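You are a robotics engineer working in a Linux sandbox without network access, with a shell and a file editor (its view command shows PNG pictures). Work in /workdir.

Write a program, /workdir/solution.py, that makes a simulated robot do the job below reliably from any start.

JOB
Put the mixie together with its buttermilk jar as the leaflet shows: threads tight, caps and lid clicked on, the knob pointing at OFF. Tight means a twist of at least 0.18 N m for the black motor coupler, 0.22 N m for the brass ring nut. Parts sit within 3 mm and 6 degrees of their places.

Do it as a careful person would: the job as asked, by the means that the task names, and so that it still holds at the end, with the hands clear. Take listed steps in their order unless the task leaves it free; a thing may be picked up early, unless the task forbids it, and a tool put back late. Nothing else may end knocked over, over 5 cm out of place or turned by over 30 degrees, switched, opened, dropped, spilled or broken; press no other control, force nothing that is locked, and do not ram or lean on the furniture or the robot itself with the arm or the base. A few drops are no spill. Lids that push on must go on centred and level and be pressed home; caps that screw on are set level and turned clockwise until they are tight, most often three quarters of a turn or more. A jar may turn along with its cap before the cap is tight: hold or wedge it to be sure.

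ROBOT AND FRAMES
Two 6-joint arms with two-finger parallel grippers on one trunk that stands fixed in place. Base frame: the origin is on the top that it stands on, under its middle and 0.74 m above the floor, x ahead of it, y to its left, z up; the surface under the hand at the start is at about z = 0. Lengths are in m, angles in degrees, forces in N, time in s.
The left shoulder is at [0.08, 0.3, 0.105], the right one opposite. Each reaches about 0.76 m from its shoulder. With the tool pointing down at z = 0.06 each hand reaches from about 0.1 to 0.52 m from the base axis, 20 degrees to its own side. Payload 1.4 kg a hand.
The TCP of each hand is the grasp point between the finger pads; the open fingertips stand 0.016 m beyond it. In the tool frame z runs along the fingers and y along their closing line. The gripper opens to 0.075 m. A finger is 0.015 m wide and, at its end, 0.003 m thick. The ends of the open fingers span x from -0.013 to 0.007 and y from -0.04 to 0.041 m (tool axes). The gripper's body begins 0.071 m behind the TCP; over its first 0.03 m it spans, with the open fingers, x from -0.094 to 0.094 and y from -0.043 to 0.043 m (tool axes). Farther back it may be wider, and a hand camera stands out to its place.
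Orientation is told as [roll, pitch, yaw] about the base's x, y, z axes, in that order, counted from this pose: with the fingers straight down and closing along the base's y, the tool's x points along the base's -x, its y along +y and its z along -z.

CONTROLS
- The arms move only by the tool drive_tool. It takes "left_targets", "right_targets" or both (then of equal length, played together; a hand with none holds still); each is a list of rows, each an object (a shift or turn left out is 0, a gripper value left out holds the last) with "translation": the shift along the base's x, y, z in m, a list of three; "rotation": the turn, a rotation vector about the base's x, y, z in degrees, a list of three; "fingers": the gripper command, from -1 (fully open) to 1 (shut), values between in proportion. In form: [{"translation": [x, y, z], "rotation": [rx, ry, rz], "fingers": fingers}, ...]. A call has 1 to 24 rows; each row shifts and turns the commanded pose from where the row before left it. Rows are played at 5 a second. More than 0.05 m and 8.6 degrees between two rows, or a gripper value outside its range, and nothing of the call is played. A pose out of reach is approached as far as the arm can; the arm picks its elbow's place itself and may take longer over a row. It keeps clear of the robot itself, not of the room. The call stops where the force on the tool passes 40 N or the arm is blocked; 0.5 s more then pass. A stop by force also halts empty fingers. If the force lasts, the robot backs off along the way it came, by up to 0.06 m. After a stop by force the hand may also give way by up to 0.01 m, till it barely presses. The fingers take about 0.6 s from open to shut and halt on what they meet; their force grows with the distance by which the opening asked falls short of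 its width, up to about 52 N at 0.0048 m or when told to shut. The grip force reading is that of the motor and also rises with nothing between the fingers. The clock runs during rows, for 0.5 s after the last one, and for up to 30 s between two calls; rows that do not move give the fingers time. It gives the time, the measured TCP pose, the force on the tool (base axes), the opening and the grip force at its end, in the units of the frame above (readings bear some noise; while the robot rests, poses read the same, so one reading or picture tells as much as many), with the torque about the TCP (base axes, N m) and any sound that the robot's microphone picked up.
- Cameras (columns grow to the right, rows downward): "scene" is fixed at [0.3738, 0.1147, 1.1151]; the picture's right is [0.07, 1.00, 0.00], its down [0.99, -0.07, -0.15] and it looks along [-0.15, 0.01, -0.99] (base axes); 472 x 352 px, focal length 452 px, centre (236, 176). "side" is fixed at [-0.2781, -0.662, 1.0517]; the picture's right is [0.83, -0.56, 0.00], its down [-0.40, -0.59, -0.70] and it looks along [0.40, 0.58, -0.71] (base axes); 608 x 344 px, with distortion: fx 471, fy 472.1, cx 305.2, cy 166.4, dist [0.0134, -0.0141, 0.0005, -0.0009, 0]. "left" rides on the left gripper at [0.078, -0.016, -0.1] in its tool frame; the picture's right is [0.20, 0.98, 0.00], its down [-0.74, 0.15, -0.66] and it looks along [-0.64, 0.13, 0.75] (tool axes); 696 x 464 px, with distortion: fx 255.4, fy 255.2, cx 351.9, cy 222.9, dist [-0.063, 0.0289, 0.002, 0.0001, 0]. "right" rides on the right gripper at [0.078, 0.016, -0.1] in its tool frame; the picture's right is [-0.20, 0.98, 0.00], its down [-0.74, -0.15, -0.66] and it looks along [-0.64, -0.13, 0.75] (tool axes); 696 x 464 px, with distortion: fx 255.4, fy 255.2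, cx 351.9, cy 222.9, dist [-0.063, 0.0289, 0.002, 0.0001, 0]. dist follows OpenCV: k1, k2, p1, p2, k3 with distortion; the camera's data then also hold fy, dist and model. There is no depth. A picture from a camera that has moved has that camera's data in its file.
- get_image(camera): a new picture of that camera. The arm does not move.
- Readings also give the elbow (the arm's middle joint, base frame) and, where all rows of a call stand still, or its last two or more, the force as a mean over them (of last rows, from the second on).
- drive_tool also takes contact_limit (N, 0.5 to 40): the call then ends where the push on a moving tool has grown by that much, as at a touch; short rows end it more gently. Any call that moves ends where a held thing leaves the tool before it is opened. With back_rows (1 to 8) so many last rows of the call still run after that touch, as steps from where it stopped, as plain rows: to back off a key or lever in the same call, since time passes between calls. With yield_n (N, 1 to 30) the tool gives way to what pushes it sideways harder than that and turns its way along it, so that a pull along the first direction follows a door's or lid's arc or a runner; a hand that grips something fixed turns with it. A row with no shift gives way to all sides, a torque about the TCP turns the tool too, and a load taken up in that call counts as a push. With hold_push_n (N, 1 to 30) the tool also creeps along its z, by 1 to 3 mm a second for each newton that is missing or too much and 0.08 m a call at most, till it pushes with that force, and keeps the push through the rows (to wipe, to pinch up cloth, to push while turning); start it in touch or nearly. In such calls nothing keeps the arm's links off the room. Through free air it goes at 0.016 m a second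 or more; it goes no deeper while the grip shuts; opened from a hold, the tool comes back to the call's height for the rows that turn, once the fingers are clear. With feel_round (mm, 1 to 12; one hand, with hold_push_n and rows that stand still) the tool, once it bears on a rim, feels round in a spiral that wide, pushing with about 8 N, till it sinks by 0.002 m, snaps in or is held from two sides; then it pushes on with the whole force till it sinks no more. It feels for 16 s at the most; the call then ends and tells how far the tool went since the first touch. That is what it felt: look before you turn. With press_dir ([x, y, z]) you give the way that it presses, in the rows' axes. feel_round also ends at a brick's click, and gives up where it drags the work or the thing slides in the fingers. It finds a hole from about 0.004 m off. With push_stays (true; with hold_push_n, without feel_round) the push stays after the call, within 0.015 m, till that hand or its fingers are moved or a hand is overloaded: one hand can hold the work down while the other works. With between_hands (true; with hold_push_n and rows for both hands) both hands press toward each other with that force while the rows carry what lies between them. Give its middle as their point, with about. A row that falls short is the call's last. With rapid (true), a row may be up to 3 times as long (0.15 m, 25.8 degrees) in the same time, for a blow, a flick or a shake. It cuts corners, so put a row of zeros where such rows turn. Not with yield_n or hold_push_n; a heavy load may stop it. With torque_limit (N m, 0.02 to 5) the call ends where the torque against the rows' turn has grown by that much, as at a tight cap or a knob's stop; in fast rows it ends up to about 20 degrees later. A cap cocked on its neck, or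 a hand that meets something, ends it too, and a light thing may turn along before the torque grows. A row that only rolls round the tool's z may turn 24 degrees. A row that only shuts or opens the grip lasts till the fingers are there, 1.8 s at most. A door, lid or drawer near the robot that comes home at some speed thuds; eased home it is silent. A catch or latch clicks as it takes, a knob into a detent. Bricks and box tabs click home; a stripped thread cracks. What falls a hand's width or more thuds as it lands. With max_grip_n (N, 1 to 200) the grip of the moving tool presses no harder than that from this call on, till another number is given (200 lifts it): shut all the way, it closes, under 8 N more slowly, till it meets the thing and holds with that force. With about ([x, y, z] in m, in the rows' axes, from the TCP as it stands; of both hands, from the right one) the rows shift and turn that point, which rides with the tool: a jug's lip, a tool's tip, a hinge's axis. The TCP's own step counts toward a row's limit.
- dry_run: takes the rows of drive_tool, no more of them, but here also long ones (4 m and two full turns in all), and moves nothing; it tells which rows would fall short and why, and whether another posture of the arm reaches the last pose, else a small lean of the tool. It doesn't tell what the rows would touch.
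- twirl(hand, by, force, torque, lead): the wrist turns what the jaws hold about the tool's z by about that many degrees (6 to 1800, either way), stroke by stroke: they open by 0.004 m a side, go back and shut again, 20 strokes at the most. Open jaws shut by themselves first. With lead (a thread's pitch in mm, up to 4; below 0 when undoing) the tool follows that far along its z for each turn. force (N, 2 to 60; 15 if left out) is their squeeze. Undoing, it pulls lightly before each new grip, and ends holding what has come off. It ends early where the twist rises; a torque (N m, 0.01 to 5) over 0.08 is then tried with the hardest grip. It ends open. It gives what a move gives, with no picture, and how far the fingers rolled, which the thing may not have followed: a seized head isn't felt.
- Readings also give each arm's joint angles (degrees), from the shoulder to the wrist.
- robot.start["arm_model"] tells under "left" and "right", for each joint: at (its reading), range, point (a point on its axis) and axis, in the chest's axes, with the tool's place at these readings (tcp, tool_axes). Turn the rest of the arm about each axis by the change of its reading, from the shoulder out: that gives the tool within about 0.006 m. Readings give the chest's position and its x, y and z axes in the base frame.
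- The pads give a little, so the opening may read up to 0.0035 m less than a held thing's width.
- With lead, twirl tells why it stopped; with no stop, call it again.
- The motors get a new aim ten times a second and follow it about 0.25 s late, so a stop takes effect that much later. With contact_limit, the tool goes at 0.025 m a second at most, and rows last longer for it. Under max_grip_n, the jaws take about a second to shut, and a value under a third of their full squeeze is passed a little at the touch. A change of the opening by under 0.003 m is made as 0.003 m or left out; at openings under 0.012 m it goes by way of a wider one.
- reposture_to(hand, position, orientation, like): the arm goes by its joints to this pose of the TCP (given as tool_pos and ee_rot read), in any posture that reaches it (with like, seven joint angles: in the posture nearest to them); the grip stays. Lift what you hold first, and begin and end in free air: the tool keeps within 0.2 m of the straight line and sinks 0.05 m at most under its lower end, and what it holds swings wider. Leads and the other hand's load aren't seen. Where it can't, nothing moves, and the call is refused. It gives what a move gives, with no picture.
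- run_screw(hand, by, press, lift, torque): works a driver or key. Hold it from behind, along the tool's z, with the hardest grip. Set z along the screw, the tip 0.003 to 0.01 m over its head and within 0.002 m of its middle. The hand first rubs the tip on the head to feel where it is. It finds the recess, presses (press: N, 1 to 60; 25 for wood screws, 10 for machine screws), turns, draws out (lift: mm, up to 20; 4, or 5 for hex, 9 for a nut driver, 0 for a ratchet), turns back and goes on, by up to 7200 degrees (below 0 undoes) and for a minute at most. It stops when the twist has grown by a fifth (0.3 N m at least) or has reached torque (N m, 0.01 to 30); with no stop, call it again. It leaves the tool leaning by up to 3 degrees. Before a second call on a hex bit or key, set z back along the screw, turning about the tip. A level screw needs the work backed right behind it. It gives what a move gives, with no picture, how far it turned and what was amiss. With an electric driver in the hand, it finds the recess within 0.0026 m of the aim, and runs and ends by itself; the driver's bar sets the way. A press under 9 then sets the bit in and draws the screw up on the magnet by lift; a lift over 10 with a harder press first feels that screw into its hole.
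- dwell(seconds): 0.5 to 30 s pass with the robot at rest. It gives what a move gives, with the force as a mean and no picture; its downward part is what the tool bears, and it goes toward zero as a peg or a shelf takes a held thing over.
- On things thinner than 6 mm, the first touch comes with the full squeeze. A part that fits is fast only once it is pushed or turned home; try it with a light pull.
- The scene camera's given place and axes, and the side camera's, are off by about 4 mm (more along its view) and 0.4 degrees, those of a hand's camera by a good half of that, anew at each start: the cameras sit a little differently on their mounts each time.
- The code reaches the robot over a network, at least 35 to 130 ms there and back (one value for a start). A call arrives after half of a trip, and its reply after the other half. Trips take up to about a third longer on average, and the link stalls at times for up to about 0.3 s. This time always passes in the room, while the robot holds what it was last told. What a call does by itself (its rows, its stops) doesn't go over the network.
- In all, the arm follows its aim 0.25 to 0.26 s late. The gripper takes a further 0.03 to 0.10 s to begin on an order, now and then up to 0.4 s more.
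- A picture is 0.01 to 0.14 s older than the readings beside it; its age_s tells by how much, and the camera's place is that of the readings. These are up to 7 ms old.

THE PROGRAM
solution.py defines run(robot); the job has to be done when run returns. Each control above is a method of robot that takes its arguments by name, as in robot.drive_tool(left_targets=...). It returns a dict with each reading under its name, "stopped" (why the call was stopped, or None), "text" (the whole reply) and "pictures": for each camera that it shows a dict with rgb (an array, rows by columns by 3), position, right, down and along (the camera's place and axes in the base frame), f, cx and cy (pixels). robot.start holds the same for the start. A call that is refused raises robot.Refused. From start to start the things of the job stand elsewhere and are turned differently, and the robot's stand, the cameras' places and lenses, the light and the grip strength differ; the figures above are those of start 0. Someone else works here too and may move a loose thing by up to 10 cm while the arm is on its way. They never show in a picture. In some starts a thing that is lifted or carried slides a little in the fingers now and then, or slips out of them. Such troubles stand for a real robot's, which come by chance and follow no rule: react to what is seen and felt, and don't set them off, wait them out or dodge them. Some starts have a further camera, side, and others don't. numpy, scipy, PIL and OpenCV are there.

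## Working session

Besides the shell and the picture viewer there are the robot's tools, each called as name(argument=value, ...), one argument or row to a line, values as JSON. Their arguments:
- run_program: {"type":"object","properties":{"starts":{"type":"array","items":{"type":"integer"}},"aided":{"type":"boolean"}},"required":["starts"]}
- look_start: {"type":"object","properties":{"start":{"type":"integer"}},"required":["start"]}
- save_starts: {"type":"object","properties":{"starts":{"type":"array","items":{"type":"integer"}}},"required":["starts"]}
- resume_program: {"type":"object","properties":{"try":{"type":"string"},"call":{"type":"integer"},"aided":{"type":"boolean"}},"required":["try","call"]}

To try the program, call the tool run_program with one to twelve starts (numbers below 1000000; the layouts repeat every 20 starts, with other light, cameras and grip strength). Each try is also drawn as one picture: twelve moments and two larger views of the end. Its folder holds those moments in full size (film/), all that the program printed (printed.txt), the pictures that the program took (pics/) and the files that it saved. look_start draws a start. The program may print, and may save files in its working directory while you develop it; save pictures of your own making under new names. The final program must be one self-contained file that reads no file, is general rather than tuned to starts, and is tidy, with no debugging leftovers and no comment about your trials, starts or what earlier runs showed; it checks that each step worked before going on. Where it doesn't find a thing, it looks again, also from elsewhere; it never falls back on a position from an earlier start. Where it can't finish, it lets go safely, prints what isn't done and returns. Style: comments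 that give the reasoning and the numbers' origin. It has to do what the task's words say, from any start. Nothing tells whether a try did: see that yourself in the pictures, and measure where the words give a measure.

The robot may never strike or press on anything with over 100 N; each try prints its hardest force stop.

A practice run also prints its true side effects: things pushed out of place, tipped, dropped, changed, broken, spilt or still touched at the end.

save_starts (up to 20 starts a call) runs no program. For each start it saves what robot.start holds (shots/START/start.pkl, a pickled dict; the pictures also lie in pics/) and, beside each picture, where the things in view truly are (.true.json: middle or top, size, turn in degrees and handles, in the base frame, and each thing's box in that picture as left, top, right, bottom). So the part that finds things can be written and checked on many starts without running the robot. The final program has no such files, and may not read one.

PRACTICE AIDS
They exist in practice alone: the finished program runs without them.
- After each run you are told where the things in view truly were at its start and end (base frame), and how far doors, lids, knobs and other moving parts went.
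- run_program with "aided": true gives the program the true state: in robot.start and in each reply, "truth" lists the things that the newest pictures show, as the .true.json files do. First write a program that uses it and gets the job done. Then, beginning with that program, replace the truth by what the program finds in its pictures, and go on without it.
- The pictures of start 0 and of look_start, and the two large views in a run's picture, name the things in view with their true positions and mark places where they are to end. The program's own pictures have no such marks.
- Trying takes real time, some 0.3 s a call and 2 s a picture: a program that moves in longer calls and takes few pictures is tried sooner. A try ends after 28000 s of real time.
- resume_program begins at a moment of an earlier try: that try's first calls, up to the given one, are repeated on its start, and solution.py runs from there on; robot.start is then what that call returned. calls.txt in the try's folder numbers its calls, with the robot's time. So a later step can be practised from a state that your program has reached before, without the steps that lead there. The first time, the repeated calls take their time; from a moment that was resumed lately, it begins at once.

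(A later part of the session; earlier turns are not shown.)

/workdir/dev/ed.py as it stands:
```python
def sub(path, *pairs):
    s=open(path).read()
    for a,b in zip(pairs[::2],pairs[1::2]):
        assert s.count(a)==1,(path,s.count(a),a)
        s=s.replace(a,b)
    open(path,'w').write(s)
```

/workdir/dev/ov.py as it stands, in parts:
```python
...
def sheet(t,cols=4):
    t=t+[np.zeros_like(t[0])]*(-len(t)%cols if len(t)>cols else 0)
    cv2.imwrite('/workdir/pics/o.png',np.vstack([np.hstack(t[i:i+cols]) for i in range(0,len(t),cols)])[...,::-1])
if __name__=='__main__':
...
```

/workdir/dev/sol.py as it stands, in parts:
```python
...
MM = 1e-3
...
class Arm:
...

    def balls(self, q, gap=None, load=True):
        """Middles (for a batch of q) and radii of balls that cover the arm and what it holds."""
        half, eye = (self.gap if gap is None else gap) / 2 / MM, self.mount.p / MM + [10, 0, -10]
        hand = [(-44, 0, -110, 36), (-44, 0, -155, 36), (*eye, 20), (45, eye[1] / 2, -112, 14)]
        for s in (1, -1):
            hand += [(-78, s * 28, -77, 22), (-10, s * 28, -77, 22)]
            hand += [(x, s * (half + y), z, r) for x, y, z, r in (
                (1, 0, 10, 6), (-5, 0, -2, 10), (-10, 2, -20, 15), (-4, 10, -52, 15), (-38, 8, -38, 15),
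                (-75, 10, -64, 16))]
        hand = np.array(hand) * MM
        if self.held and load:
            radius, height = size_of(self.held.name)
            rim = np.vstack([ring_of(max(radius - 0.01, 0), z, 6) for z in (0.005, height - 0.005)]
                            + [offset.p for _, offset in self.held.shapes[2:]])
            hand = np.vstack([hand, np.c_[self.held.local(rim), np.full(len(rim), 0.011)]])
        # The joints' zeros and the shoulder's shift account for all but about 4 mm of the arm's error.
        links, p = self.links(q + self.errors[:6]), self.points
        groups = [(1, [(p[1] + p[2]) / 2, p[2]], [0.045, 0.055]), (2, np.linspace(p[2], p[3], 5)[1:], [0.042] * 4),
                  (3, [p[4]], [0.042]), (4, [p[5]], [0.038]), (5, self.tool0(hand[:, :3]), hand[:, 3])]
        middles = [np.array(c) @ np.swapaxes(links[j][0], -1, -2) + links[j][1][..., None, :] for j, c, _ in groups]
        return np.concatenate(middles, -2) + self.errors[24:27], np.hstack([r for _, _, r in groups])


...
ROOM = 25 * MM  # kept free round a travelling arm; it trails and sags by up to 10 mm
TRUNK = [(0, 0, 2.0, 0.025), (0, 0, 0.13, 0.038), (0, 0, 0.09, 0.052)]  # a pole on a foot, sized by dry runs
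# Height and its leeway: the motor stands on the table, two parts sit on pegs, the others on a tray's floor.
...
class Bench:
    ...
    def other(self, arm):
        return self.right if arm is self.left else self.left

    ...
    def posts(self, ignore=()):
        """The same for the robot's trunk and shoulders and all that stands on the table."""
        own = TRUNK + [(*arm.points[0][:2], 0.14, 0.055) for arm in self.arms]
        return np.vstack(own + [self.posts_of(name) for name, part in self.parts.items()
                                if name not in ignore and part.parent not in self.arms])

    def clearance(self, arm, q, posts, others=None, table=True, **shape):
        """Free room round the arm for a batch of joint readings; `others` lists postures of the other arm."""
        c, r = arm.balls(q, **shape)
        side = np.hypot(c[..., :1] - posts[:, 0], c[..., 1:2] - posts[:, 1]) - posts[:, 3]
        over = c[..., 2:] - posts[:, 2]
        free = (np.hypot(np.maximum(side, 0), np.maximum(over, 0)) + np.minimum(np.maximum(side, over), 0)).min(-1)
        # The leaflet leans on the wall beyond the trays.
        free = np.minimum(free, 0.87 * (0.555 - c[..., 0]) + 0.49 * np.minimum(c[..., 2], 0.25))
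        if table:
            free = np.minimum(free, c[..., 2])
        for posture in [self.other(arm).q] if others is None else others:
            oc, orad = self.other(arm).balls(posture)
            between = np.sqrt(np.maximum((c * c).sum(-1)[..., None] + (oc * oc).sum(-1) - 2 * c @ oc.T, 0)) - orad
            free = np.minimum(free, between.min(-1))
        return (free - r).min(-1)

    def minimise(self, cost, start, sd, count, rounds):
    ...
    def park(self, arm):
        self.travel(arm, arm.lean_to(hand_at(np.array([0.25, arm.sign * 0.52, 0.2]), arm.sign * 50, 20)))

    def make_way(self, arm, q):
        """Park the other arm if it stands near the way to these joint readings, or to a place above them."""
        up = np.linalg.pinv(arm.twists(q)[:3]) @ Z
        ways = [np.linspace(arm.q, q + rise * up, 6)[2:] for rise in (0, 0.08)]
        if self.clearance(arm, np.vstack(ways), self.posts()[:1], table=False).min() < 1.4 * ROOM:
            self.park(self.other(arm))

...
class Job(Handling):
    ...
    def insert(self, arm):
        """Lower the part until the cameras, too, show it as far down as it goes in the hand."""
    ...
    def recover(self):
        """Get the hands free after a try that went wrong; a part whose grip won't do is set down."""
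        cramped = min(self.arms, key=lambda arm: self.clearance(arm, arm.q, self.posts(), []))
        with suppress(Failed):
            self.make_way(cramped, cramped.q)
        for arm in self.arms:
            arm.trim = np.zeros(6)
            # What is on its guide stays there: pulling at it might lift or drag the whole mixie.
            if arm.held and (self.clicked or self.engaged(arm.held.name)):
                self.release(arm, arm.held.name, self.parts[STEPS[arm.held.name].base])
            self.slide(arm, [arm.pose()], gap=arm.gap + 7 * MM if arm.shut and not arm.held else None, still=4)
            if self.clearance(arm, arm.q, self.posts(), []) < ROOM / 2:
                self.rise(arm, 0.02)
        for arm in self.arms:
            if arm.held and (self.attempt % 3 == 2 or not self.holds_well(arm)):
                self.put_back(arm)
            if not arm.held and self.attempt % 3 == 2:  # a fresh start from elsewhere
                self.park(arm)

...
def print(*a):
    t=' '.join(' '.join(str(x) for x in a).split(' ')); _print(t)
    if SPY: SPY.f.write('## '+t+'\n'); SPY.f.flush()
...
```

```bash
cd /workdir && cp -r src old/src_045 && cat dev/ed.py && cat dev/mock.py && cat dev/harness.py
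```

```text
def sub(path, *pairs):
    s=open(path).read()
    for a,b in zip(pairs[::2],pairs[1::2]):
        assert s.count(a)==1,(path,s.count(a),a)
        s=s.replace(a,b)
    open(path,'w').write(s)
"""mock.py start dx dy [dyaw] [first step] : ideal-robot rehearsal with the motor displaced (mm)."""
import sys,json,os; sys.path.insert(0,'/workdir/dev')
os.environ['OMP_NUM_THREADS']='1'; os.environ['OPENBLAS_NUM_THREADS']='1'
from c1 import *
import inspect
V=os.environ.get('V')
sol.dbg=(lambda *a:None) if not V else sol.dbg
sol.checkpoint=lambda *a:None
class Mock(Job):
    def setup(s): s.cmd={a:a.read for a in s.arms}; s.worst={}; s.now='survey'; s.notes=[]
    def note(s,kind,v):
        fr=[f.f_code.co_name for f in iter_frames()]
        ctx='<'.join([n for n in fr if n not in('note','play','drive','slide','mount','complete','go','<module>','rehearse')][:2])
        k=(s.now,kind)
        if v<s.worst.get(k,(9,))[0]: s.worst[k]=(v,ctx)
    def play(s,arm,rows,**o):
        qs=[]
        for r in rows:
            d=np.r_[r['translation'],np.radians(r.get('rotation',[0,0,0]))]
            if 'fingers' in r: arm.gap=FULL_GAP*(1-r['fingers'])/2
            if not d.any(): continue
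            s.cmd[arm]=s.cmd[arm].nudged(d); arm.arrive(s.cmd[arm],arm.q); qs.append(arm.q)
        if qs:
            qs=np.array(qs); far=np.array([[9,9,0,0.]]); other=s.other(arm)
            c,r=arm.balls(qs); oc,orad=other.balls(other.q)
            s.note('arms',(np.linalg.norm(c[:,:,None]-oc,axis=-1)-r[:,None]-orad).min()-.012)
            s.note('own'+arm.side[0],s.clearance(arm,qs,s.posts(s.parts),[],table=False).min()-.005)
            s.note('limit'+arm.side[0],(np.radians(1.3)-arm.beyond(qs).max())*180/np.pi*1e-3)
            if s.now=='knob' and not arm.held:
                s.note('mixie'+arm.side[0],s.clearance(arm,qs,np.vstack([s.posts_of(n) for n in('motor','jar','lid')]),[],table=False).min()+.002)
        return dict(stopped=None,text='')
    def look(s,arms,name,doubt=None): s.pictures=[]; s.agreement=dict(USUAL)
    def look_from(s,arm,q,names):
        s.make_way(arm,q); s.travel(arm,q); s.trust.update(dict.fromkeys(names,1.))
    def seek_turn(s,n): pass
    def clamp(s,arm,name): arm.gap=STEPS[name].width; arm.shut=True
    def stand_by(s,arm):
        super().stand_by(arm); o=s.other(arm); n=arm.held.name; st=STEPS[n]
        t=o.camera.pose().inv()(s.seat(n)+max(st.entry,st.depth)*Z); e=o.camera.pose().p-s.seat(n)
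        a=np.degrees(np.arctan2(t[:2],t[2])); g=s.goal(arm)
        s.notes.append(f'{n[:4]}:{arm.side[0]}{angle_between(g.R[:,2],-Z):.0f}F{min(arm.strength(arm.lean_to(g)),99):.0f}(d{np.linalg.norm(t)*1e3:.0f} e{np.degrees(np.arcsin(unit(e)[2])):.0f}'+(f' VIEW{a.round()}' if abs(a[0])>40 or not -38<a[1]<-12 else '')+')')
    def lower(s,arm,push):
        s.slide(arm,[s.goal(arm,0,wrap(tool_yaw(arm.pose())-arm.bearing(s.seat(arm.held.name))))]); return 0
    def press(s,name):
        aim=Arm.aim; Arm.aim=lambda a,t,force=0,point=0: aim(a,t)
        try: super().press(name)
        except Failed as e: s.notes.append(f'[PRESS {e}]')
        finally: Arm.aim=aim
        s.clicks=1
    def stroke(s,arm,name,lean,end,drag,torque):
        s.k=getattr(s,'k',0)+1
        if s.k%4 in(1,2): s.slide(arm,s.sweep(arm,name,lean,end)); return False
        if s.k%4==3: s.notes.append(f'sw{tool_yaw(arm.pose())-end:.0f}')
        return True
def iter_frames():
    f=sys._getframe(1)
    while f: yield f; f=f.f_back
def rehearse(s,dx,dy,dyaw=0,first='shield'):
    b=bench(s,Mock); b.setup(); t0=time.time()
    for n,t in truth(s).items():
        p=true_pose(t)
        if n=='motor': p=p.shifted(np.array([dx,dy,0])*MM); p=p.turned(turn(Z,dyaw),p.p)
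        b.add(n,p,spread(1,1))
    b.homes={n:b.parts[n].pose().p for n in STEPS}; b.trust=dict.fromkeys(SHAPES,1.)
    sol.print=lambda *a:b.notes.append('['+' '.join(map(str,a))+']')
    ok='ok'
    try:
        for n,st in STEPS.items():
            b.now=n
            if list(STEPS).index(n)>=list(STEPS).index(first): b.complete(n)
            b.parts[n].reset(b.parts[st.base],Pose(None,st.seat),spread(1,1))
    except Failed as e: ok='FAIL'
    b.now='end'; b.retire()
    m=b.parts['motor'].pose()
    notes=[k+(f'x{c}' if c>1 else '') for k,c in ((k,len(list(g))) for k,g in itertools.groupby(b.notes)) if os.environ.get('A') or k[0]=='[' or 'VIEW' in k or k[:4]=='knob']
    sys.stdout.write(f"{ok} {s} {dx} {dy} {dyaw} hub{(m.p[:2]*1e3).round().astype(int)} {time.time()-t0:.0f}s "+' '.join(notes)+' || '+' '.join(f'{n}/{k}{v*1e3:.0f}@{c}' for (n,k),(v,c) in b.worst.items() if v<0)+'\n'); sys.stdout.flush()
    return b
def free(s,dx,dy):
    things={t['name']:t for f in glob.glob(f'shots/{s}/pics/*.true.json') for t in json.load(open(f))['things']}
    m=true_pose(things['mixie motor']).shifted(np.array([dx,dy,0])*MM)
    pts=m(np.vstack([rounded_square(82,50,0),[(-142,40,0),(-142,0,0),(-142,-40,0)]])*MM)
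    for n,t in things.items():
        if 'tray' in n:
            l=Pose(turn(Z,t['yaw']),t['centre']).inv()(pts)
            if ((abs(l[:,0])<t['size'][0]/2-.005)&(abs(l[:,1])<t['size'][1]/2-.005)).any(): return False
    return np.hypot(*pts[:,:2].T).min()>.055 and pts[:,0].max()<.55
def cases(seed,count):
    rng=np.random.default_rng(seed)
    while count:
        s=int(rng.choice([*range(20),5,5,8,8])); a=rng.uniform(0,2*np.pi); r=rng.uniform(40,100)
        dx,dy=round(r*np.cos(a)),round(r*np.sin(a))
        if free(s,dx,dy): count-=1; yield s,dx,dy,int(rng.integers(-8,9))
if __name__=='__main__':
    a=sys.argv[1:]
    if a[0]=='r':
        for c in cases(int(a[1]),int(a[2])): rehearse(*c,*a[3:])
    else: rehearse(*map(int,a[:4]),*a[4:])


# ======== DEV HARNESS
import pickle, time, zlib, base64, os, traceback, sys, io
np.set_printoptions(suppress=True, linewidth=200, precision=1)
FULL = {'mixie motor':'motor','grey drip shield':'shield','jar spindle':'spindle','black jar foot':'foot','red seal':'seal','steel mixie jar':'jar','orange spacer':'spacer','wavy whipper':'whipper','black motor coupler':'coupler','brass ring nut':'nut','blue spindle cap':'cap','white jar lid':'lid','red lid stopper':'stopper','speed knob':'knob'}
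def true_pose(t):
    n=FULL[t['name']]; R=turn(Z,t['yaw']+90)
    off={'motor':[.03,0,0],'foot':[-.0027,0,0],'jar':[0,.0213,0]}.get(n,[0,0,0])
    return Pose(R,np.r_[t['centre'][:2],t['foot_top_z'][0]]+R@off)
STD=('mean force','time','tool_pos','ee_rot','wrist_force','ft_torque','finger_gap','grip_force','joint angles','elbow','chest','joints allow')
class Spy:
    def __init__(s,r): s.r=r; s.start=r.start; s.Refused=r.Refused; s.n=0; s.saved=-1; s.truth={}; s.note(r.start); s.f=open('calls.log','w'); s.t=0
    def note(s,o):
        for t in o.get('truth') or []:
            if t['name'] in FULL: s.truth[FULL[t['name']]]=t
    def __getattr__(s,name):
        def f(**kw):
            o=getattr(s.r,name)(**kw); s.n+=1; s.note(o)
            if name=='get_image': s.last=o['pictures'][kw['camera']]; s.f.write(f"{s.n} image {kw['camera']}\n"); return o
            h=kw.get('hand') or ('right' if 'right_targets' in kw else 'left'); rows=kw.get(h+'_targets',[]); s.t=o.get('time',s.t)
            tr=sum((np.array(r.get('translation',[0,0,0])) for r in rows),np.zeros(3))*1e3; ro=sum((np.array(r.get('rotation',[0,0,0])) for r in rows),np.zeros(3))
            ex=' | '.join(l for l in o['text'].split('\n') if not any(k in l.split(':')[0] for k in STD))
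            s.line=f"{s.n} t{o.get('time')} {name[:5]} {h[0]} n{len(rows)} {tr} {ro} { {k:v for k,v in kw.items() if 'targets' not in k} or ''} {[round(r['fingers'],2) for r in rows if 'fingers' in r] or ''} -> {np.array(o.get(h+'_tool_pos',0))*1e3} {o.get(h+'_ee_rot')} F{o.get(h+'_wrist_force')} T{o.get(h+'_ft_torque')} g{o.get(h+'_finger_gap',0)*1e3:.1f}/{o.get(h+'_grip_force')} {ex}"
            s.line=' '.join(s.line.split()).replace('[ ','[').replace(' ]',']').replace(', ',' ')
            s.f.write(s.line+'\n'); s.f.flush()
            return o
        return f
_print=print
def print(*a):
    t=' '.join(' '.join(str(x) for x in a).split(' ')); _print(t)
    if SPY: SPY.f.write('## '+t+'\n'); SPY.f.flush()
def dbg(*a):
    if SPY: SPY.f.write('#  '+' '.join(' '.join(str(x) for x in a).split())+'\n'); SPY.f.flush()
    else: _print(*a)
SPY=None
class _P(pickle.Pickler):
    def persistent_id(s,o):
        if isinstance(o,type) and globals().get(o.__name__) is o and o.__module__==__name__: return o.__name__
        if isinstance(o,Spy): return 'SPY'
        if isinstance(o,Picture): return 'NONE'
NONE=None
class _U(pickle.Unpickler):
    def persistent_load(s,k): return globals()[k]
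def dumps(o):
    f=io.BytesIO(); _P(f).dump(o); return zlib.compress(f.getvalue(),1)
def loads(b): return _U(io.BytesIO(zlib.decompress(b))).load()
def tilt(p): return np.degrees(p.R[:2,2])
def show(b,n):
    p=b.parts[n].pose(); s=f'{n} {p.p*1e3} tilt{tilt(p)} yaw {heading(p.R[:,0]):.1f}'
    if 'motor' in b.parts and n!='motor' and p.p[2]>.035: s+=f" rel {(b.parts['motor'].pose().inv()@p).p*1e3}"
    t=SPY.truth.get(n) if SPY else None
    if t: s+=f" TRUE {true_pose(t).p*1e3} top {t['foot_top_z'][1]*1e3:.0f} tilt {t['tilt']} yaw {wrap(t['yaw']+90)}"
    return s
_snap=Bench.snap
def snap(s,arm):
    p=_snap(s,arm); d=dict(SPY.last); d['rgb']=cv2.imencode('.png',d['rgb'])[1].tobytes(); p.raw=(arm.side,d); return p
Bench.snap=snap
_fit=Belief.fit
def fit(s,pictures,bodies,solids,*a,**k):
    if not SPY or s is not BENCH.belief: return _fit(s,pictures,bodies,solids,*a,**k)
    new=SPY.saved!=SPY.n; SPY.saved=SPY.n; pre=new and dumps(BENCH); t=time.process_time()
    r=_fit(s,pictures,bodies,solids,*a,**k)
    with open('looks.pkl','ab') as f: new and pickle.dump(dict(n=SPY.n,pre=pre,pics=[p.raw for p in pictures],names=[b.name for b in bodies],truth=dict(SPY.truth)),f)
    dbg('look' if new else 'relook',SPY.n,f'{time.process_time()-t:.1f}s',' '.join(f'{n[:4]}:{v:.2f}' for n,v in r.items()),'|',show(BENCH,bodies[0].name) if bodies else '')
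    return r
Belief.fit=fit
def checkpoint(b,tag):
    open(f'state_{SPY.n}.bin','wb').write(dumps((b,SPY.truth,SPY.n))); dbg('CHECKPOINT',tag,SPY.n,'t',SPY.t,'real',round(time.time()-T0))
def begin(robot,cls):
    global SPY,BENCH,T0
    T0=time.time(); SPY=Spy(robot)
    if STATE:
        BENCH,tr,SPY.n=loads(base64.b64decode(STATE)); SPY.truth={**tr,**SPY.truth}; BENCH.__class__=cls; refresh(BENCH); BENCH.pictures=[]; BENCH.agreement={}
    else: BENCH=cls(SPY)
    return BENCH
def _add(b,n,pose,sd): b.parts[n]=Body(b.belief,n,SHAPES[n],None,pose,sd)
Bench.add=_add
_run=run
def run(robot):
    try: main(robot)
    except Exception as e: dbg(' < '.join(f'{f.name}:{f.lineno}' for f in traceback.extract_tb(e.__traceback__)[::-1])); print('EXC',repr(e))
    print('real',round(time.time()-T0),'cpu',round(time.process_time()))
def refresh(b):
    b.robot=SPY
    for a in b.arms: a.sign=1 if a.side=='left' else -1
    b.trust=getattr(b,'trust',dict.fromkeys(SHAPES,1.0)); b.clicks=getattr(b,'clicks',int(vars(b).get('clicked',0))); b.attempt=getattr(b,'attempt',0)
    for a in b.arms: a.shut=getattr(a,'shut',bool(a.held)); a.hand.shapes=[(s,Pose()) for s in HAND]
    for n,p in b.parts.items(): p.shapes=[s if isinstance(s,tuple) else (s,Pose()) for s in SHAPES[n]]
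```

```bash
cd /workdir && python3 - <<'EOF'
import sys; sys.path.insert(0,'dev')
from ed import sub
sub('src/p4_arm.py',
'''    def balls(self, q, gap=None, load=True):
        """Middles (for a batch of q) and radii of balls that cover the arm and what it holds."""
''','''    def balls(self, q, gap=None, as_read=False):
        """Middles (for a batch of q) and radii of balls that cover the arm and what it holds."""
''',
"if self.held and load:","if self.held:",
'''        links, p = self.links(q + self.errors[:6]), self.points
''','''        errors = self.errors * (not as_read)
        links, p = self.links(q + errors[:6]), self.points
''',
"(3, [p[4]], [0.042])","(3, [p[4]], [0.054])",
"np.concatenate(middles, -2) + self.errors[24:27]","np.concatenate(middles, -2) + errors[24:27]")
sub('src/p5_bench.py',
'''        for posture in [self.other(arm).q] if others is None else others:
            oc, orad = self.other(arm).balls(posture)
            between = np.sqrt(np.maximum((c * c).sum(-1)[..., None] + (oc * oc).sum(-1) - 2 * c @ oc.T, 0)) - orad
            free = np.minimum(free, between.min(-1))
        return (free - r).min(-1)
''','''        # The robot keeps its arms apart by their readings, so they need room both as they are and as they are read.
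        others = [self.other(arm).q] if others is None else others
        for as_read in (False, True) if others else ():
            c = arm.balls(q, as_read=as_read, **shape)[0]
            for oc, orad in (self.other(arm).balls(posture, as_read=as_read) for posture in others):
                between = np.sqrt(np.maximum((c * c).sum(-1)[..., None] + (oc * oc).sum(-1) - 2 * c @ oc.T, 0))
                free = np.minimum(free, (between - orad).min(-1) - SHYNESS)
        return (free - r).min(-1)
''',
'''TRUNK = [''','''SHYNESS = 8 * MM  # by dry runs, the robot stops its arms about this far short of each other
TRUNK = [''')
sub('src/p7_job.py',
'''        cramped = min(self.arms, key=lambda arm: self.clearance(arm, arm.q, self.posts(), []))
        with suppress(Failed):
            self.make_way(cramped, cramped.q)
''','''        idle = max(self.arms, key=lambda arm: (not arm.held, self.clearance(arm, arm.q, self.posts(), [])))
        with suppress(Failed):
            self.park(idle)
''')
EOF
grep -n "load=" src/*.py; cat src/p*.py dev/harness.py > dev/sol_new.py; cat old/src_045/p*.py dev/harness.py > dev/sol.py
cat > dev/mk.sh <<'EOF'
#!/bin/bash
for a in "5 0 0 0" "9 0 0 0" "8 0 0 0" "0 0 0 0"; do A=1 python3 dev/mock.py $a; done
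EOF
chmod +x dev/mk.sh; time dev/mk.sh > /tmp/old.txt; cat /tmp/old.txt
```

```text
ok 5 0 0 0 hub[300   4] 64s shie:r8F99(d211 e34) coup:r8F99(d205 e32) sw112 spin:r12F99(d200 e35) foot:l20F99(d206 e41) seal:l12F99(d211 e34) jar:l20F99(d216 e38) nut:r16F99(d234 e55) sw112 spac:l18F99(d215 e57) whip:r20F99(d214 e58) cap:r20F99(d213 e56) lid:r26F64(d223 e33) stop:r28F46(d196 e32) knob:l36F99(d236 e29) || 
ok 9 0 0 0 hub[307 109] 80s shie:l8F99(d214 e33) coup:l10F99(d210 e32) sw112 spin:l28F99(d198 e35) foot:l16F99(d202 e41) seal:l8F99(d213 e33) jar:l19F99(d244 e38) nut:l16F99(d239 e55) sw112 spac:l18F99(d214 e57) whip:l22F99(d209 e58) cap:l38F83(d206 e58) lid:l30F72(d221 e34) stop:l26F64(d207 e33) knob:l36F99(d192 e36) || 
ok 8 0 0 0 hub[317   1] 66s shie:r8F99(d209 e33) coup:r8F99(d206 e31) sw112 spin:r12F99(d202 e35) foot:l20F99(d207 e41) seal:l14F99(d212 e33) jar:l20F99(d222 e40) nut:r16F99(d234 e55) sw96 spac:l20F99(d214 e58) whip:r20F99(d212 e57) cap:r20F99(d213 e56) lid:r26F59(d222 e33) stop:r28F41(d195 e32) knob:l36F99(d196 e37) || 
ok 0 0 0 0 hub[362  92] 85s shie:l8F99(d208 e33) coup:l10F99(d201 e32) sw112 spin:l28F99(d198 e35) foot:l18F99(d202 e41) seal:l12F99(d208 e34) jar:l19F99(d244 e37) nut:l16F99(d235 e55) sw112 spac:l18F99(d211 e59) whip:l20F99(d208 e59) cap:l38F88(d201 e58) lid:l28F72(d212 e34) stop:l28F54(d204 e32) knob:l36F99(d207 e31) || 
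real	4m56.196s
user	4m48.125s
sys	0m7.532s
```

```bash
cd /workdir && cp dev/sol_new.py dev/sol.py; rm dev/sol_new.py; (dev/mk.sh > /tmp/new.txt 2>&1; A=1 python3 dev/mock.py r 11 8 cap >> /tmp/new.txt 2>&1) > /dev/null 2>&1 &
cd /workdir; cat > solution.py <<'EOF'
def run(robot):
    print(robot.start['text'][:0])
    for camera in ('left', 'right'):
        robot.get_image(camera=camera)
EOF
```

```text
(no output)
```

resume_program(
  try="045_start249",
  call=614,
)

```text
start 249: the program ran to its end; ended at 1141 s after 2 calls; force stops 0; side effects: none; picture: runs/051_start249/film.png
truly, at the start (base frame, m): mixie motor middle [0.277, 0.11, 0.059], turned -92.0 degrees; grey drip shield middle [0.242, -0.065, 0.008], turned -90.0 degrees; jar spindle middle [0.242, -0.225, 0.042], turned -90.0 degrees; black jar foot middle [0.227, 0.48, 0.037], turned -85.0 degrees; red seal middle [0.223, 0.304, 0.015], turned -85.0 degrees; steel mixie jar middle [0.396, 0.462, 0.038], turned -85.0 degrees; orange spacer middle [0.313, 0.311, 0.016], turned -85.0 degrees; wavy whipper middle [0.332, -0.16, 0.01], turned -90.0 degrees; black motor coupler middle [0.242, -0.145, 0.014], turned -90.0 degrees; brass ring nut middle [0.332, -0.07, 0.01], turned -90.0 degrees; blue spindle cap middle [0.332, -0.25, 0.013], turned -90.0 degrees; white jar lid middle [0.442, -0.11, 0.018], turned -90.0 degrees; red lid stopper middle [0.447, -0.26, 0.015], turned -90.0 degrees; speed knob middle [0.408, 0.318, 0.013], turned -85.0 degrees; teal tray middle [0.325, 0.412, 0.011], turned -85.0 degrees; dark green tray middle [0.357, -0.17, 0.007], turned -90.0 degrees
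truly, at the end (base frame, m): mixie motor middle [0.277, 0.11, 0.059], turned -92.0 degrees; jar spindle middle [0.307, 0.109, 0.157], turned -58.0 degrees; black jar foot middle [0.306, 0.107, 0.133], turned 147.0 degrees; red seal middle [0.307, 0.11, 0.145], turned -158.0 degrees; steel mixie jar middle [0.306, 0.089, 0.182], turned -94.0 degrees; orange spacer middle [0.306, 0.108, 0.169], turned -125.0 degrees; wavy whipper middle [0.306, 0.108, 0.179], turned -59.0 degrees; black motor coupler middle [0.307, 0.109, 0.117], turned -57.0 degrees; brass ring nut middle [0.307, 0.109, 0.157], turned -97.0 degrees; blue spindle cap middle [0.332, -0.25, 0.013], turned -90.0 degrees; white jar lid middle [0.442, -0.11, 0.018], turned -90.0 degrees; red lid stopper middle [0.447, -0.26, 0.015], turned -90.0 degrees; speed knob middle [0.407, 0.318, 0.013], turned -85.0 degrees; dark green tray middle [0.357, -0.17, 0.007], turned -90.0 degrees; dishcloth middle [0.156, -0.497, 0.019], its own corners [[0.114, -0.474, 0.001], [0.111, -0.553, 0.007], [0.253, -0.544, 0.002], [0.3, -0.422, 0.001]], 27% lying open
```

```bash
cd /workdir; cat /tmp/new.txt; cat solution.py
```

```text
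ok 5 0 0 0 hub[300   4] 70s shie:r8F99(d213 e33) coup:r8F99(d208 e32) sw112 spin:r12F99(d200 e36) foot:l20F99(d217 e40) seal:l12F99(d215 e34) jar:l20F99(d251 e36) nut:r16F99(d228 e53) sw112 spac:l18F99(d216 e56) whip:r20F99(d215 e55) cap:r20F99(d216 e55) lid:r26F64(d231 e34) stop:r28F46(d196 e32) knob:l36F99(d190 e40) || 
ok 9 0 0 0 hub[307 109] 89s shie:l8F99(d212 e33) coup:l10F99(d217 e31) sw112 spin:l28F99(d200 e35) foot:l16F99(d212 e40) seal:l8F99(d218 e33) jar:l19F99(d246 e37) nut:l16F99(d247 e53) sw112 spac:l18F99(d216 e56) whip:l22F99(d214 e55) cap:l38F83(d204 e57) lid:l30F72(d228 e33) stop:l26F64(d205 e32) knob:l36F99(d207 e33) || 
ok 8 0 0 0 hub[317   1] 72s shie:r8F99(d213 e33) coup:r8F99(d207 e32) sw112 spin:r12F99(d205 e35) foot:l20F99(d216 e40) seal:l14F99(d217 e33) jar:l20F99(d230 e39) nut:r20F99(d231 e54) sw112 spac:l20F99(d216 e57) whip:r20F99(d222 e53) cap:r20F99(d216 e55) lid:r26F59(d231 e34) stop:r28F41(d196 e32) knob:l36F99(d198 e38) || 
ok 0 0 0 0 hub[362  92] 90s shie:l8F99(d209 e33) coup:l10F99(d207 e31) sw112 spin:l28F99(d199 e35) foot:l18F99(d214 e41) seal:l12F99(d210 e33) jar:l19F99(d257 e34) nut:l16F99(d240 e53) sw112 spac:l18F99(d214 e58) whip:l20F99(d213 e58) cap:l38F88(d205 e58) lid:l28F72(d219 e33) stop:l28F54(d206 e32) knob:l36F99(d211 e32) || 
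ok 3 -76 0 -6 hub[259  99] 29s cap:r24F99(d206 e55) lid:l32F64(d231 e32) stop:r34F41(d200 e35) knob:l36F99(d251 e28) || 
ok 0 43 20 4 hub[405 112] 44s cap:l38F88(d200 e58) lid:l28F63(d222 e34) stop:l28F43(d200 e33) knob:l36F99(d238 e33) || 
ok 5 -89 -7 3 hub[211  -3] 56s cap:r20F99(d228 e52) lid:r24F99(d246 e34) stop:r26F61(d208 e31) [knob: no clear way for the right arm] knob:r12F99(d181 e45) || knob/ownr-5@travel<present end/ownr-2@rise<recover
ok 5 52 -6 1 hub[352  -2] 26s cap:r22F99(d215 e55) lid:r28F49(d220 e33) stop:r30F38(d195 e32) knob:l36F99(d208 e36) || 
ok 7 -61 6 1 hub[269 112] 28s cap:l38F77(d208 e59) lid:l30F67(d226 e34) stop:r36F41(d199 e35) knob:l36F99(d240 e29) || 
ok 14 32 -35 5 hub[378  67] 42s cap:l36F91(d203 e58) lid:l28F63(d219 e33) stop:l28F42(d202 e32) knob:l36F99(d214 e31) || 
ok 8 -44 21 7 hub[273  22] 26s cap:r20F99(d223 e55) lid:r26F65(d239 e34) stop:r28F47(d203 e32) knob:l8F99(d229 e39) || 
ok 16 9 41 -6 hub[352 148] 41s cap:l36F89(d208 e58) lid:l26F86(d226 e35) stop:l26F62(d208 e31) knob:l34F99(d224 e31) || 
def run(robot):
    print(robot.start['text'][:0])
    for camera in ('left', 'right'):
        robot.get_image(camera=camera)
```

resume_program(
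  try="045_start249",
  call=647,
)

```text
start 249: the program ran to its end; ended at 1191 s after 2 calls; force stops 0; side effects: mx tip is still touched; picture: runs/052_start249/film.png
truly, at the start (base frame, m): mixie motor middle [0.277, 0.11, 0.059], turned -92.0 degrees; grey drip shield middle [0.242, -0.065, 0.008], turned -90.0 degrees; jar spindle middle [0.242, -0.225, 0.042], turned -90.0 degrees; black jar foot middle [0.227, 0.48, 0.037], turned -85.0 degrees; red seal middle [0.223, 0.304, 0.015], turned -85.0 degrees; steel mixie jar middle [0.396, 0.462, 0.038], turned -85.0 degrees; orange spacer middle [0.313, 0.311, 0.016], turned -85.0 degrees; wavy whipper middle [0.332, -0.16, 0.01], turned -90.0 degrees; black motor coupler middle [0.242, -0.145, 0.014], turned -90.0 degrees; brass ring nut middle [0.332, -0.07, 0.01], turned -90.0 degrees; blue spindle cap middle [0.332, -0.25, 0.013], turned -90.0 degrees; white jar lid middle [0.442, -0.11, 0.018], turned -90.0 degrees; red lid stopper middle [0.447, -0.26, 0.015], turned -90.0 degrees; speed knob middle [0.408, 0.318, 0.013], turned -85.0 degrees; teal tray middle [0.325, 0.412, 0.011], turned -85.0 degrees; dark green tray middle [0.357, -0.17, 0.007], turned -90.0 degrees
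truly, at the end (base frame, m): mixie motor middle [0.277, 0.11, 0.059], turned -92.0 degrees; jar spindle middle [0.307, 0.109, 0.157], turned -58.0 degrees; black jar foot middle [0.306, 0.107, 0.133], turned 147.0 degrees; steel mixie jar middle [0.306, 0.089, 0.182], turned -94.0 degrees; wavy whipper middle [0.306, 0.108, 0.179], turned -59.0 degrees; brass ring nut middle [0.307, 0.109, 0.157], turned -97.0 degrees; blue spindle cap middle [0.308, 0.108, 0.207], turned -63.0 degrees; white jar lid middle [0.442, -0.11, 0.018], turned -90.0 degrees; red lid stopper middle [0.447, -0.26, 0.015], turned -90.0 degrees; dark green tray middle [0.357, -0.17, 0.007], turned -90.0 degrees; mixie leaflet middle [0.65, 0.123, 0.133], turned -90.0 degrees; teal tray middle [0.325, 0.412, 0.011], turned -85.0 degrees
```

```bash
cd /workdir; cat > dev/pp.py <<'EOF'
"""pp.py RUN... : crops of the left/right pictures of probe runs, enlarged"""
import sys,glob,cv2,numpy as np
rows=[]
for r in sys.argv[1:]:
    t=[]
    for side in ('left','right'):
        f=sorted(glob.glob(f'/workdir/runs/{r}*/pics/*_{side}.png'))[-1]
        im=cv2.imread(f)[::-1,::-1][200:420,228:468]
        im=cv2.resize((255*(im/255)**.7).astype(np.uint8),None,fx=2.5,fy=2.5,interpolation=cv2.INTER_CUBIC)
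        cv2.putText(im,f.split('/')[-1],(3,20),0,.6,(0,255,255),1); t.append(im)
    rows.append(np.hstack(t))
cv2.imwrite('/workdir/pics/o.png',np.vstack(rows))
EOF
python3 dev/pp.py 052
```

```text
(no output)
```

View /workdir/pics/o.png

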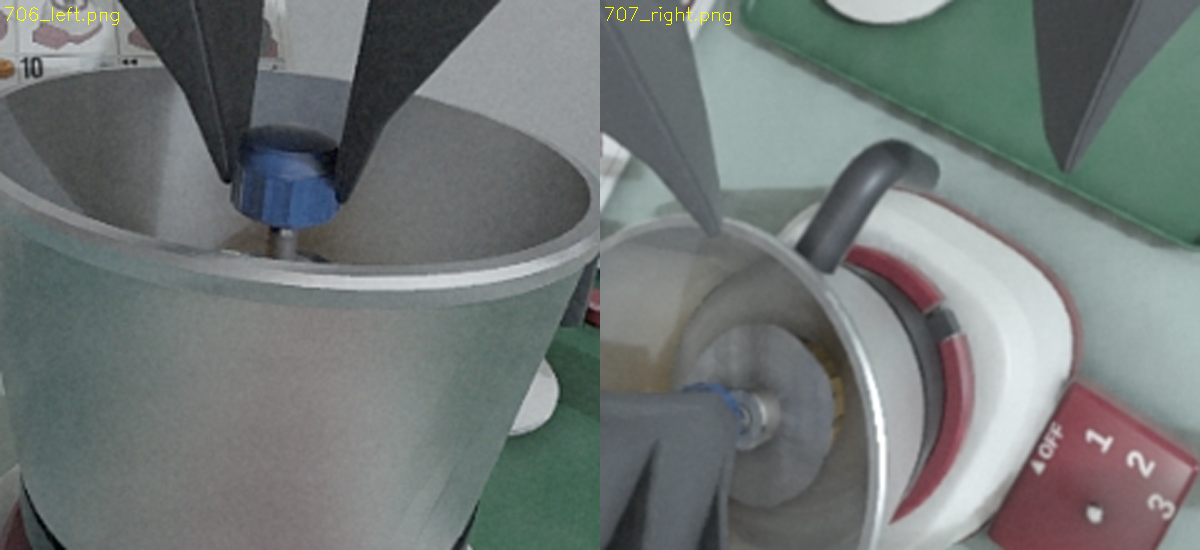

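```bash
cd /workdir; cat > solution.py <<'EOF'
def run(robot):
    for camera in ('left', 'right'):
        r = robot.get_image(camera=camera)
    print([l for l in robot.start['text'].split('\n') if l.startswith('left') and 'elbow' not in l or 'heard' in l])
    for t in r['truth']:
        if 'cap' in t['name'] or 'spindle' in t['name']:
            print(t['name'], t['centre'], t['foot_top_z'], t['tilt'])
EOF
```

```text
(no output)
```

resume_program(
  try="045_start249",
  call=651,
  aided=true,
)

```text
start 249: the program ran to its end; ended at 1199 s after 2 calls; force stops 0; side effects: mx tip is still touched; picture: runs/053_start249/film.png
truly, at the start (base frame, m): mixie motor middle [0.277, 0.11, 0.059], turned -92.0 degrees; grey drip shield middle [0.242, -0.065, 0.008], turned -90.0 degrees; jar spindle middle [0.242, -0.225, 0.042], turned -90.0 degrees; black jar foot middle [0.227, 0.48, 0.037], turned -85.0 degrees; red seal middle [0.223, 0.304, 0.015], turned -85.0 degrees; steel mixie jar middle [0.396, 0.462, 0.038], turned -85.0 degrees; orange spacer middle [0.313, 0.311, 0.016], turned -85.0 degrees; wavy whipper middle [0.332, -0.16, 0.01], turned -90.0 degrees; black motor coupler middle [0.242, -0.145, 0.014], turned -90.0 degrees; brass ring nut middle [0.332, -0.07, 0.01], turned -90.0 degrees; blue spindle cap middle [0.332, -0.25, 0.013], turned -90.0 degrees; white jar lid middle [0.442, -0.11, 0.018], turned -90.0 degrees; red lid stopper middle [0.447, -0.26, 0.015], turned -90.0 degrees; speed knob middle [0.408, 0.318, 0.013], turned -85.0 degrees; teal tray middle [0.325, 0.412, 0.011], turned -85.0 degrees; dark green tray middle [0.357, -0.17, 0.007], turned -90.0 degrees
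truly, at the end (base frame, m): mixie motor middle [0.277, 0.11, 0.059], turned -92.0 degrees; jar spindle middle [0.308, 0.109, 0.157], turned -58.0 degrees; black jar foot middle [0.306, 0.107, 0.133], turned 147.0 degrees; steel mixie jar middle [0.306, 0.089, 0.182], turned -94.0 degrees; wavy whipper middle [0.308, 0.109, 0.179], turned -60.0 degrees; brass ring nut middle [0.307, 0.109, 0.157], turned -96.0 degrees; blue spindle cap middle [0.312, 0.108, 0.204], turned -63.0 degrees; white jar lid middle [0.442, -0.11, 0.018], turned -90.0 degrees; red lid stopper middle [0.447, -0.26, 0.015], turned -90.0 degrees; dark green tray middle [0.357, -0.17, 0.007], turned -90.0 degrees; mixie leaflet middle [0.65, 0.123, 0.133], turned -90.0 degrees; teal tray middle [0.325, 0.412, 0.011], turned -85.0 degrees
['left_tool_pos: [0.3063, 0.11, 0.218]', 'left_ee_rot: [0.4, -39.5, -39.6]', 'left_wrist_force: [0.2, 0.2, 7.8]', 'left_mean force: [0.65, 0.17, 8.27]', 'left_ft_torque: [0.01, 0.09, -0.02]', 'left_finger_gap: 0.0202', 'left_grip_force: 40.5', 'left_joint angles: [37.4, -15.3, 0.0, 102.6, 53.2, 89.0, -1.8]', "left joints allow a turn about the tool's z of: [120.0, -120.0]"]
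jar spindle [0.308, 0.109, 0.157] [0.119, 0.195] 0
blue spindle cap [0.312, 0.108, 0.204] [0.195, 0.212] 2
```

resume_program(
  try="045_start249",
  call=658,
  aided=true,
)

```text
start 249: the program ran to its end; ended at 1213 s after 2 calls; force stops 0; side effects: mx tip is still touched; picture: runs/054_start249/film.png
truly, at the start (base frame, m): mixie motor middle [0.277, 0.11, 0.059], turned -92.0 degrees; grey drip shield middle [0.242, -0.065, 0.008], turned -90.0 degrees; jar spindle middle [0.242, -0.225, 0.042], turned -90.0 degrees; black jar foot middle [0.227, 0.48, 0.037], turned -85.0 degrees; red seal middle [0.223, 0.304, 0.015], turned -85.0 degrees; steel mixie jar middle [0.396, 0.462, 0.038], turned -85.0 degrees; orange spacer middle [0.313, 0.311, 0.016], turned -85.0 degrees; wavy whipper middle [0.332, -0.16, 0.01], turned -90.0 degrees; black motor coupler middle [0.242, -0.145, 0.014], turned -90.0 degrees; brass ring nut middle [0.332, -0.07, 0.01], turned -90.0 degrees; blue spindle cap middle [0.332, -0.25, 0.013], turned -90.0 degrees; white jar lid middle [0.442, -0.11, 0.018], turned -90.0 degrees; red lid stopper middle [0.447, -0.26, 0.015], turned -90.0 degrees; speed knob middle [0.408, 0.318, 0.013], turned -85.0 degrees; teal tray middle [0.325, 0.412, 0.011], turned -85.0 degrees; dark green tray middle [0.357, -0.17, 0.007], turned -90.0 degrees
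truly, at the end (base frame, m): mixie motor middle [0.277, 0.11, 0.059], turned -92.0 degrees; black jar foot middle [0.305, 0.108, 0.133], turned 149.0 degrees; steel mixie jar middle [0.306, 0.089, 0.182], turned -92.0 degrees; wavy whipper middle [0.305, 0.111, 0.179], turned -59.0 degrees; brass ring nut middle [0.307, 0.11, 0.157], turned -94.0 degrees; white jar lid middle [0.442, -0.11, 0.018], turned -90.0 degrees; red lid stopper middle [0.447, -0.26, 0.015], turned -90.0 degrees; dark green tray middle [0.357, -0.17, 0.007], turned -90.0 degrees; mixie leaflet middle [0.65, 0.123, 0.133], turned -90.0 degrees; teal tray middle [0.325, 0.412, 0.011], turned -85.0 degrees
['left_tool_pos: [0.312, 0.105, 0.2006]', 'left_ee_rot: [0.4, -39.8, -39.6]', 'left_wrist_force: [2.2, -2.9, 11.7]', 'left_mean force: [2.28, -2.54, 11.39]', 'left_ft_torque: [0.02, -0.01, 0.03]', 'left_finger_gap: 0.0202', 'left_grip_force: 39.7', 'left_joint angles: [37.5, -14.9, 0.0, 106.5, 48.6, 89.1, -1.6]', "left joints allow a turn about the tool's z of: [120.0, -130.0]"]
```

resume_program(
  try="045_start249",
  call=665,
  aided=true,
)

```text
start 249: the program ran to its end; ended at 1228 s after 2 calls; force stops 0; side effects: mx whipper is still touched; mx tip is still touched; picture: runs/055_start249/film.png
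truly, at the start (base frame, m): mixie motor middle [0.277, 0.11, 0.059], turned -92.0 degrees; grey drip shield middle [0.242, -0.065, 0.008], turned -90.0 degrees; jar spindle middle [0.242, -0.225, 0.042], turned -90.0 degrees; black jar foot middle [0.227, 0.48, 0.037], turned -85.0 degrees; red seal middle [0.223, 0.304, 0.015], turned -85.0 degrees; steel mixie jar middle [0.396, 0.462, 0.038], turned -85.0 degrees; orange spacer middle [0.313, 0.311, 0.016], turned -85.0 degrees; wavy whipper middle [0.332, -0.16, 0.01], turned -90.0 degrees; black motor coupler middle [0.242, -0.145, 0.014], turned -90.0 degrees; brass ring nut middle [0.332, -0.07, 0.01], turned -90.0 degrees; blue spindle cap middle [0.332, -0.25, 0.013], turned -90.0 degrees; white jar lid middle [0.442, -0.11, 0.018], turned -90.0 degrees; red lid stopper middle [0.447, -0.26, 0.015], turned -90.0 degrees; speed knob middle [0.408, 0.318, 0.013], turned -85.0 degrees; teal tray middle [0.325, 0.412, 0.011], turned -85.0 degrees; dark green tray middle [0.357, -0.17, 0.007], turned -90.0 degrees
truly, at the end (base frame, m): mixie motor middle [0.277, 0.11, 0.059], turned -92.0 degrees; black jar foot middle [0.305, 0.108, 0.133], turned 149.0 degrees; steel mixie jar middle [0.306, 0.089, 0.182], turned -92.0 degrees; wavy whipper middle [0.306, 0.11, 0.18], turned -60.0 degrees; brass ring nut middle [0.307, 0.11, 0.157], turned -94.0 degrees; white jar lid middle [0.442, -0.11, 0.018], turned -90.0 degrees; red lid stopper middle [0.447, -0.26, 0.015], turned -90.0 degrees; dark green tray middle [0.357, -0.17, 0.007], turned -90.0 degrees; mixie leaflet middle [0.65, 0.123, 0.133], turned -90.0 degrees; teal tray middle [0.325, 0.412, 0.011], turned -85.0 degrees
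['left_tool_pos: [0.3146, 0.103, 0.1967]', 'left_ee_rot: [0.1, -41.0, -39.5]', 'left_wrist_force: [1.5, -1.6, 3.7]', 'left_mean force: [1.1, -1.42, 2.55]', 'left_ft_torque: [-0.1, -0.05, -0.02]', 'left_finger_gap: 0.0202', 'left_grip_force: 40.7', 'left_joint angles: [37.2, -15.4, 0.0, 108.3, 46.1, 88.5, -1.8]', "left joints allow a turn about the tool's z of: [120.0, -120.0]"]
```

```bash
cd /workdir; python3 dev/pp.py 053 054 055
```

```text
(no output)
```

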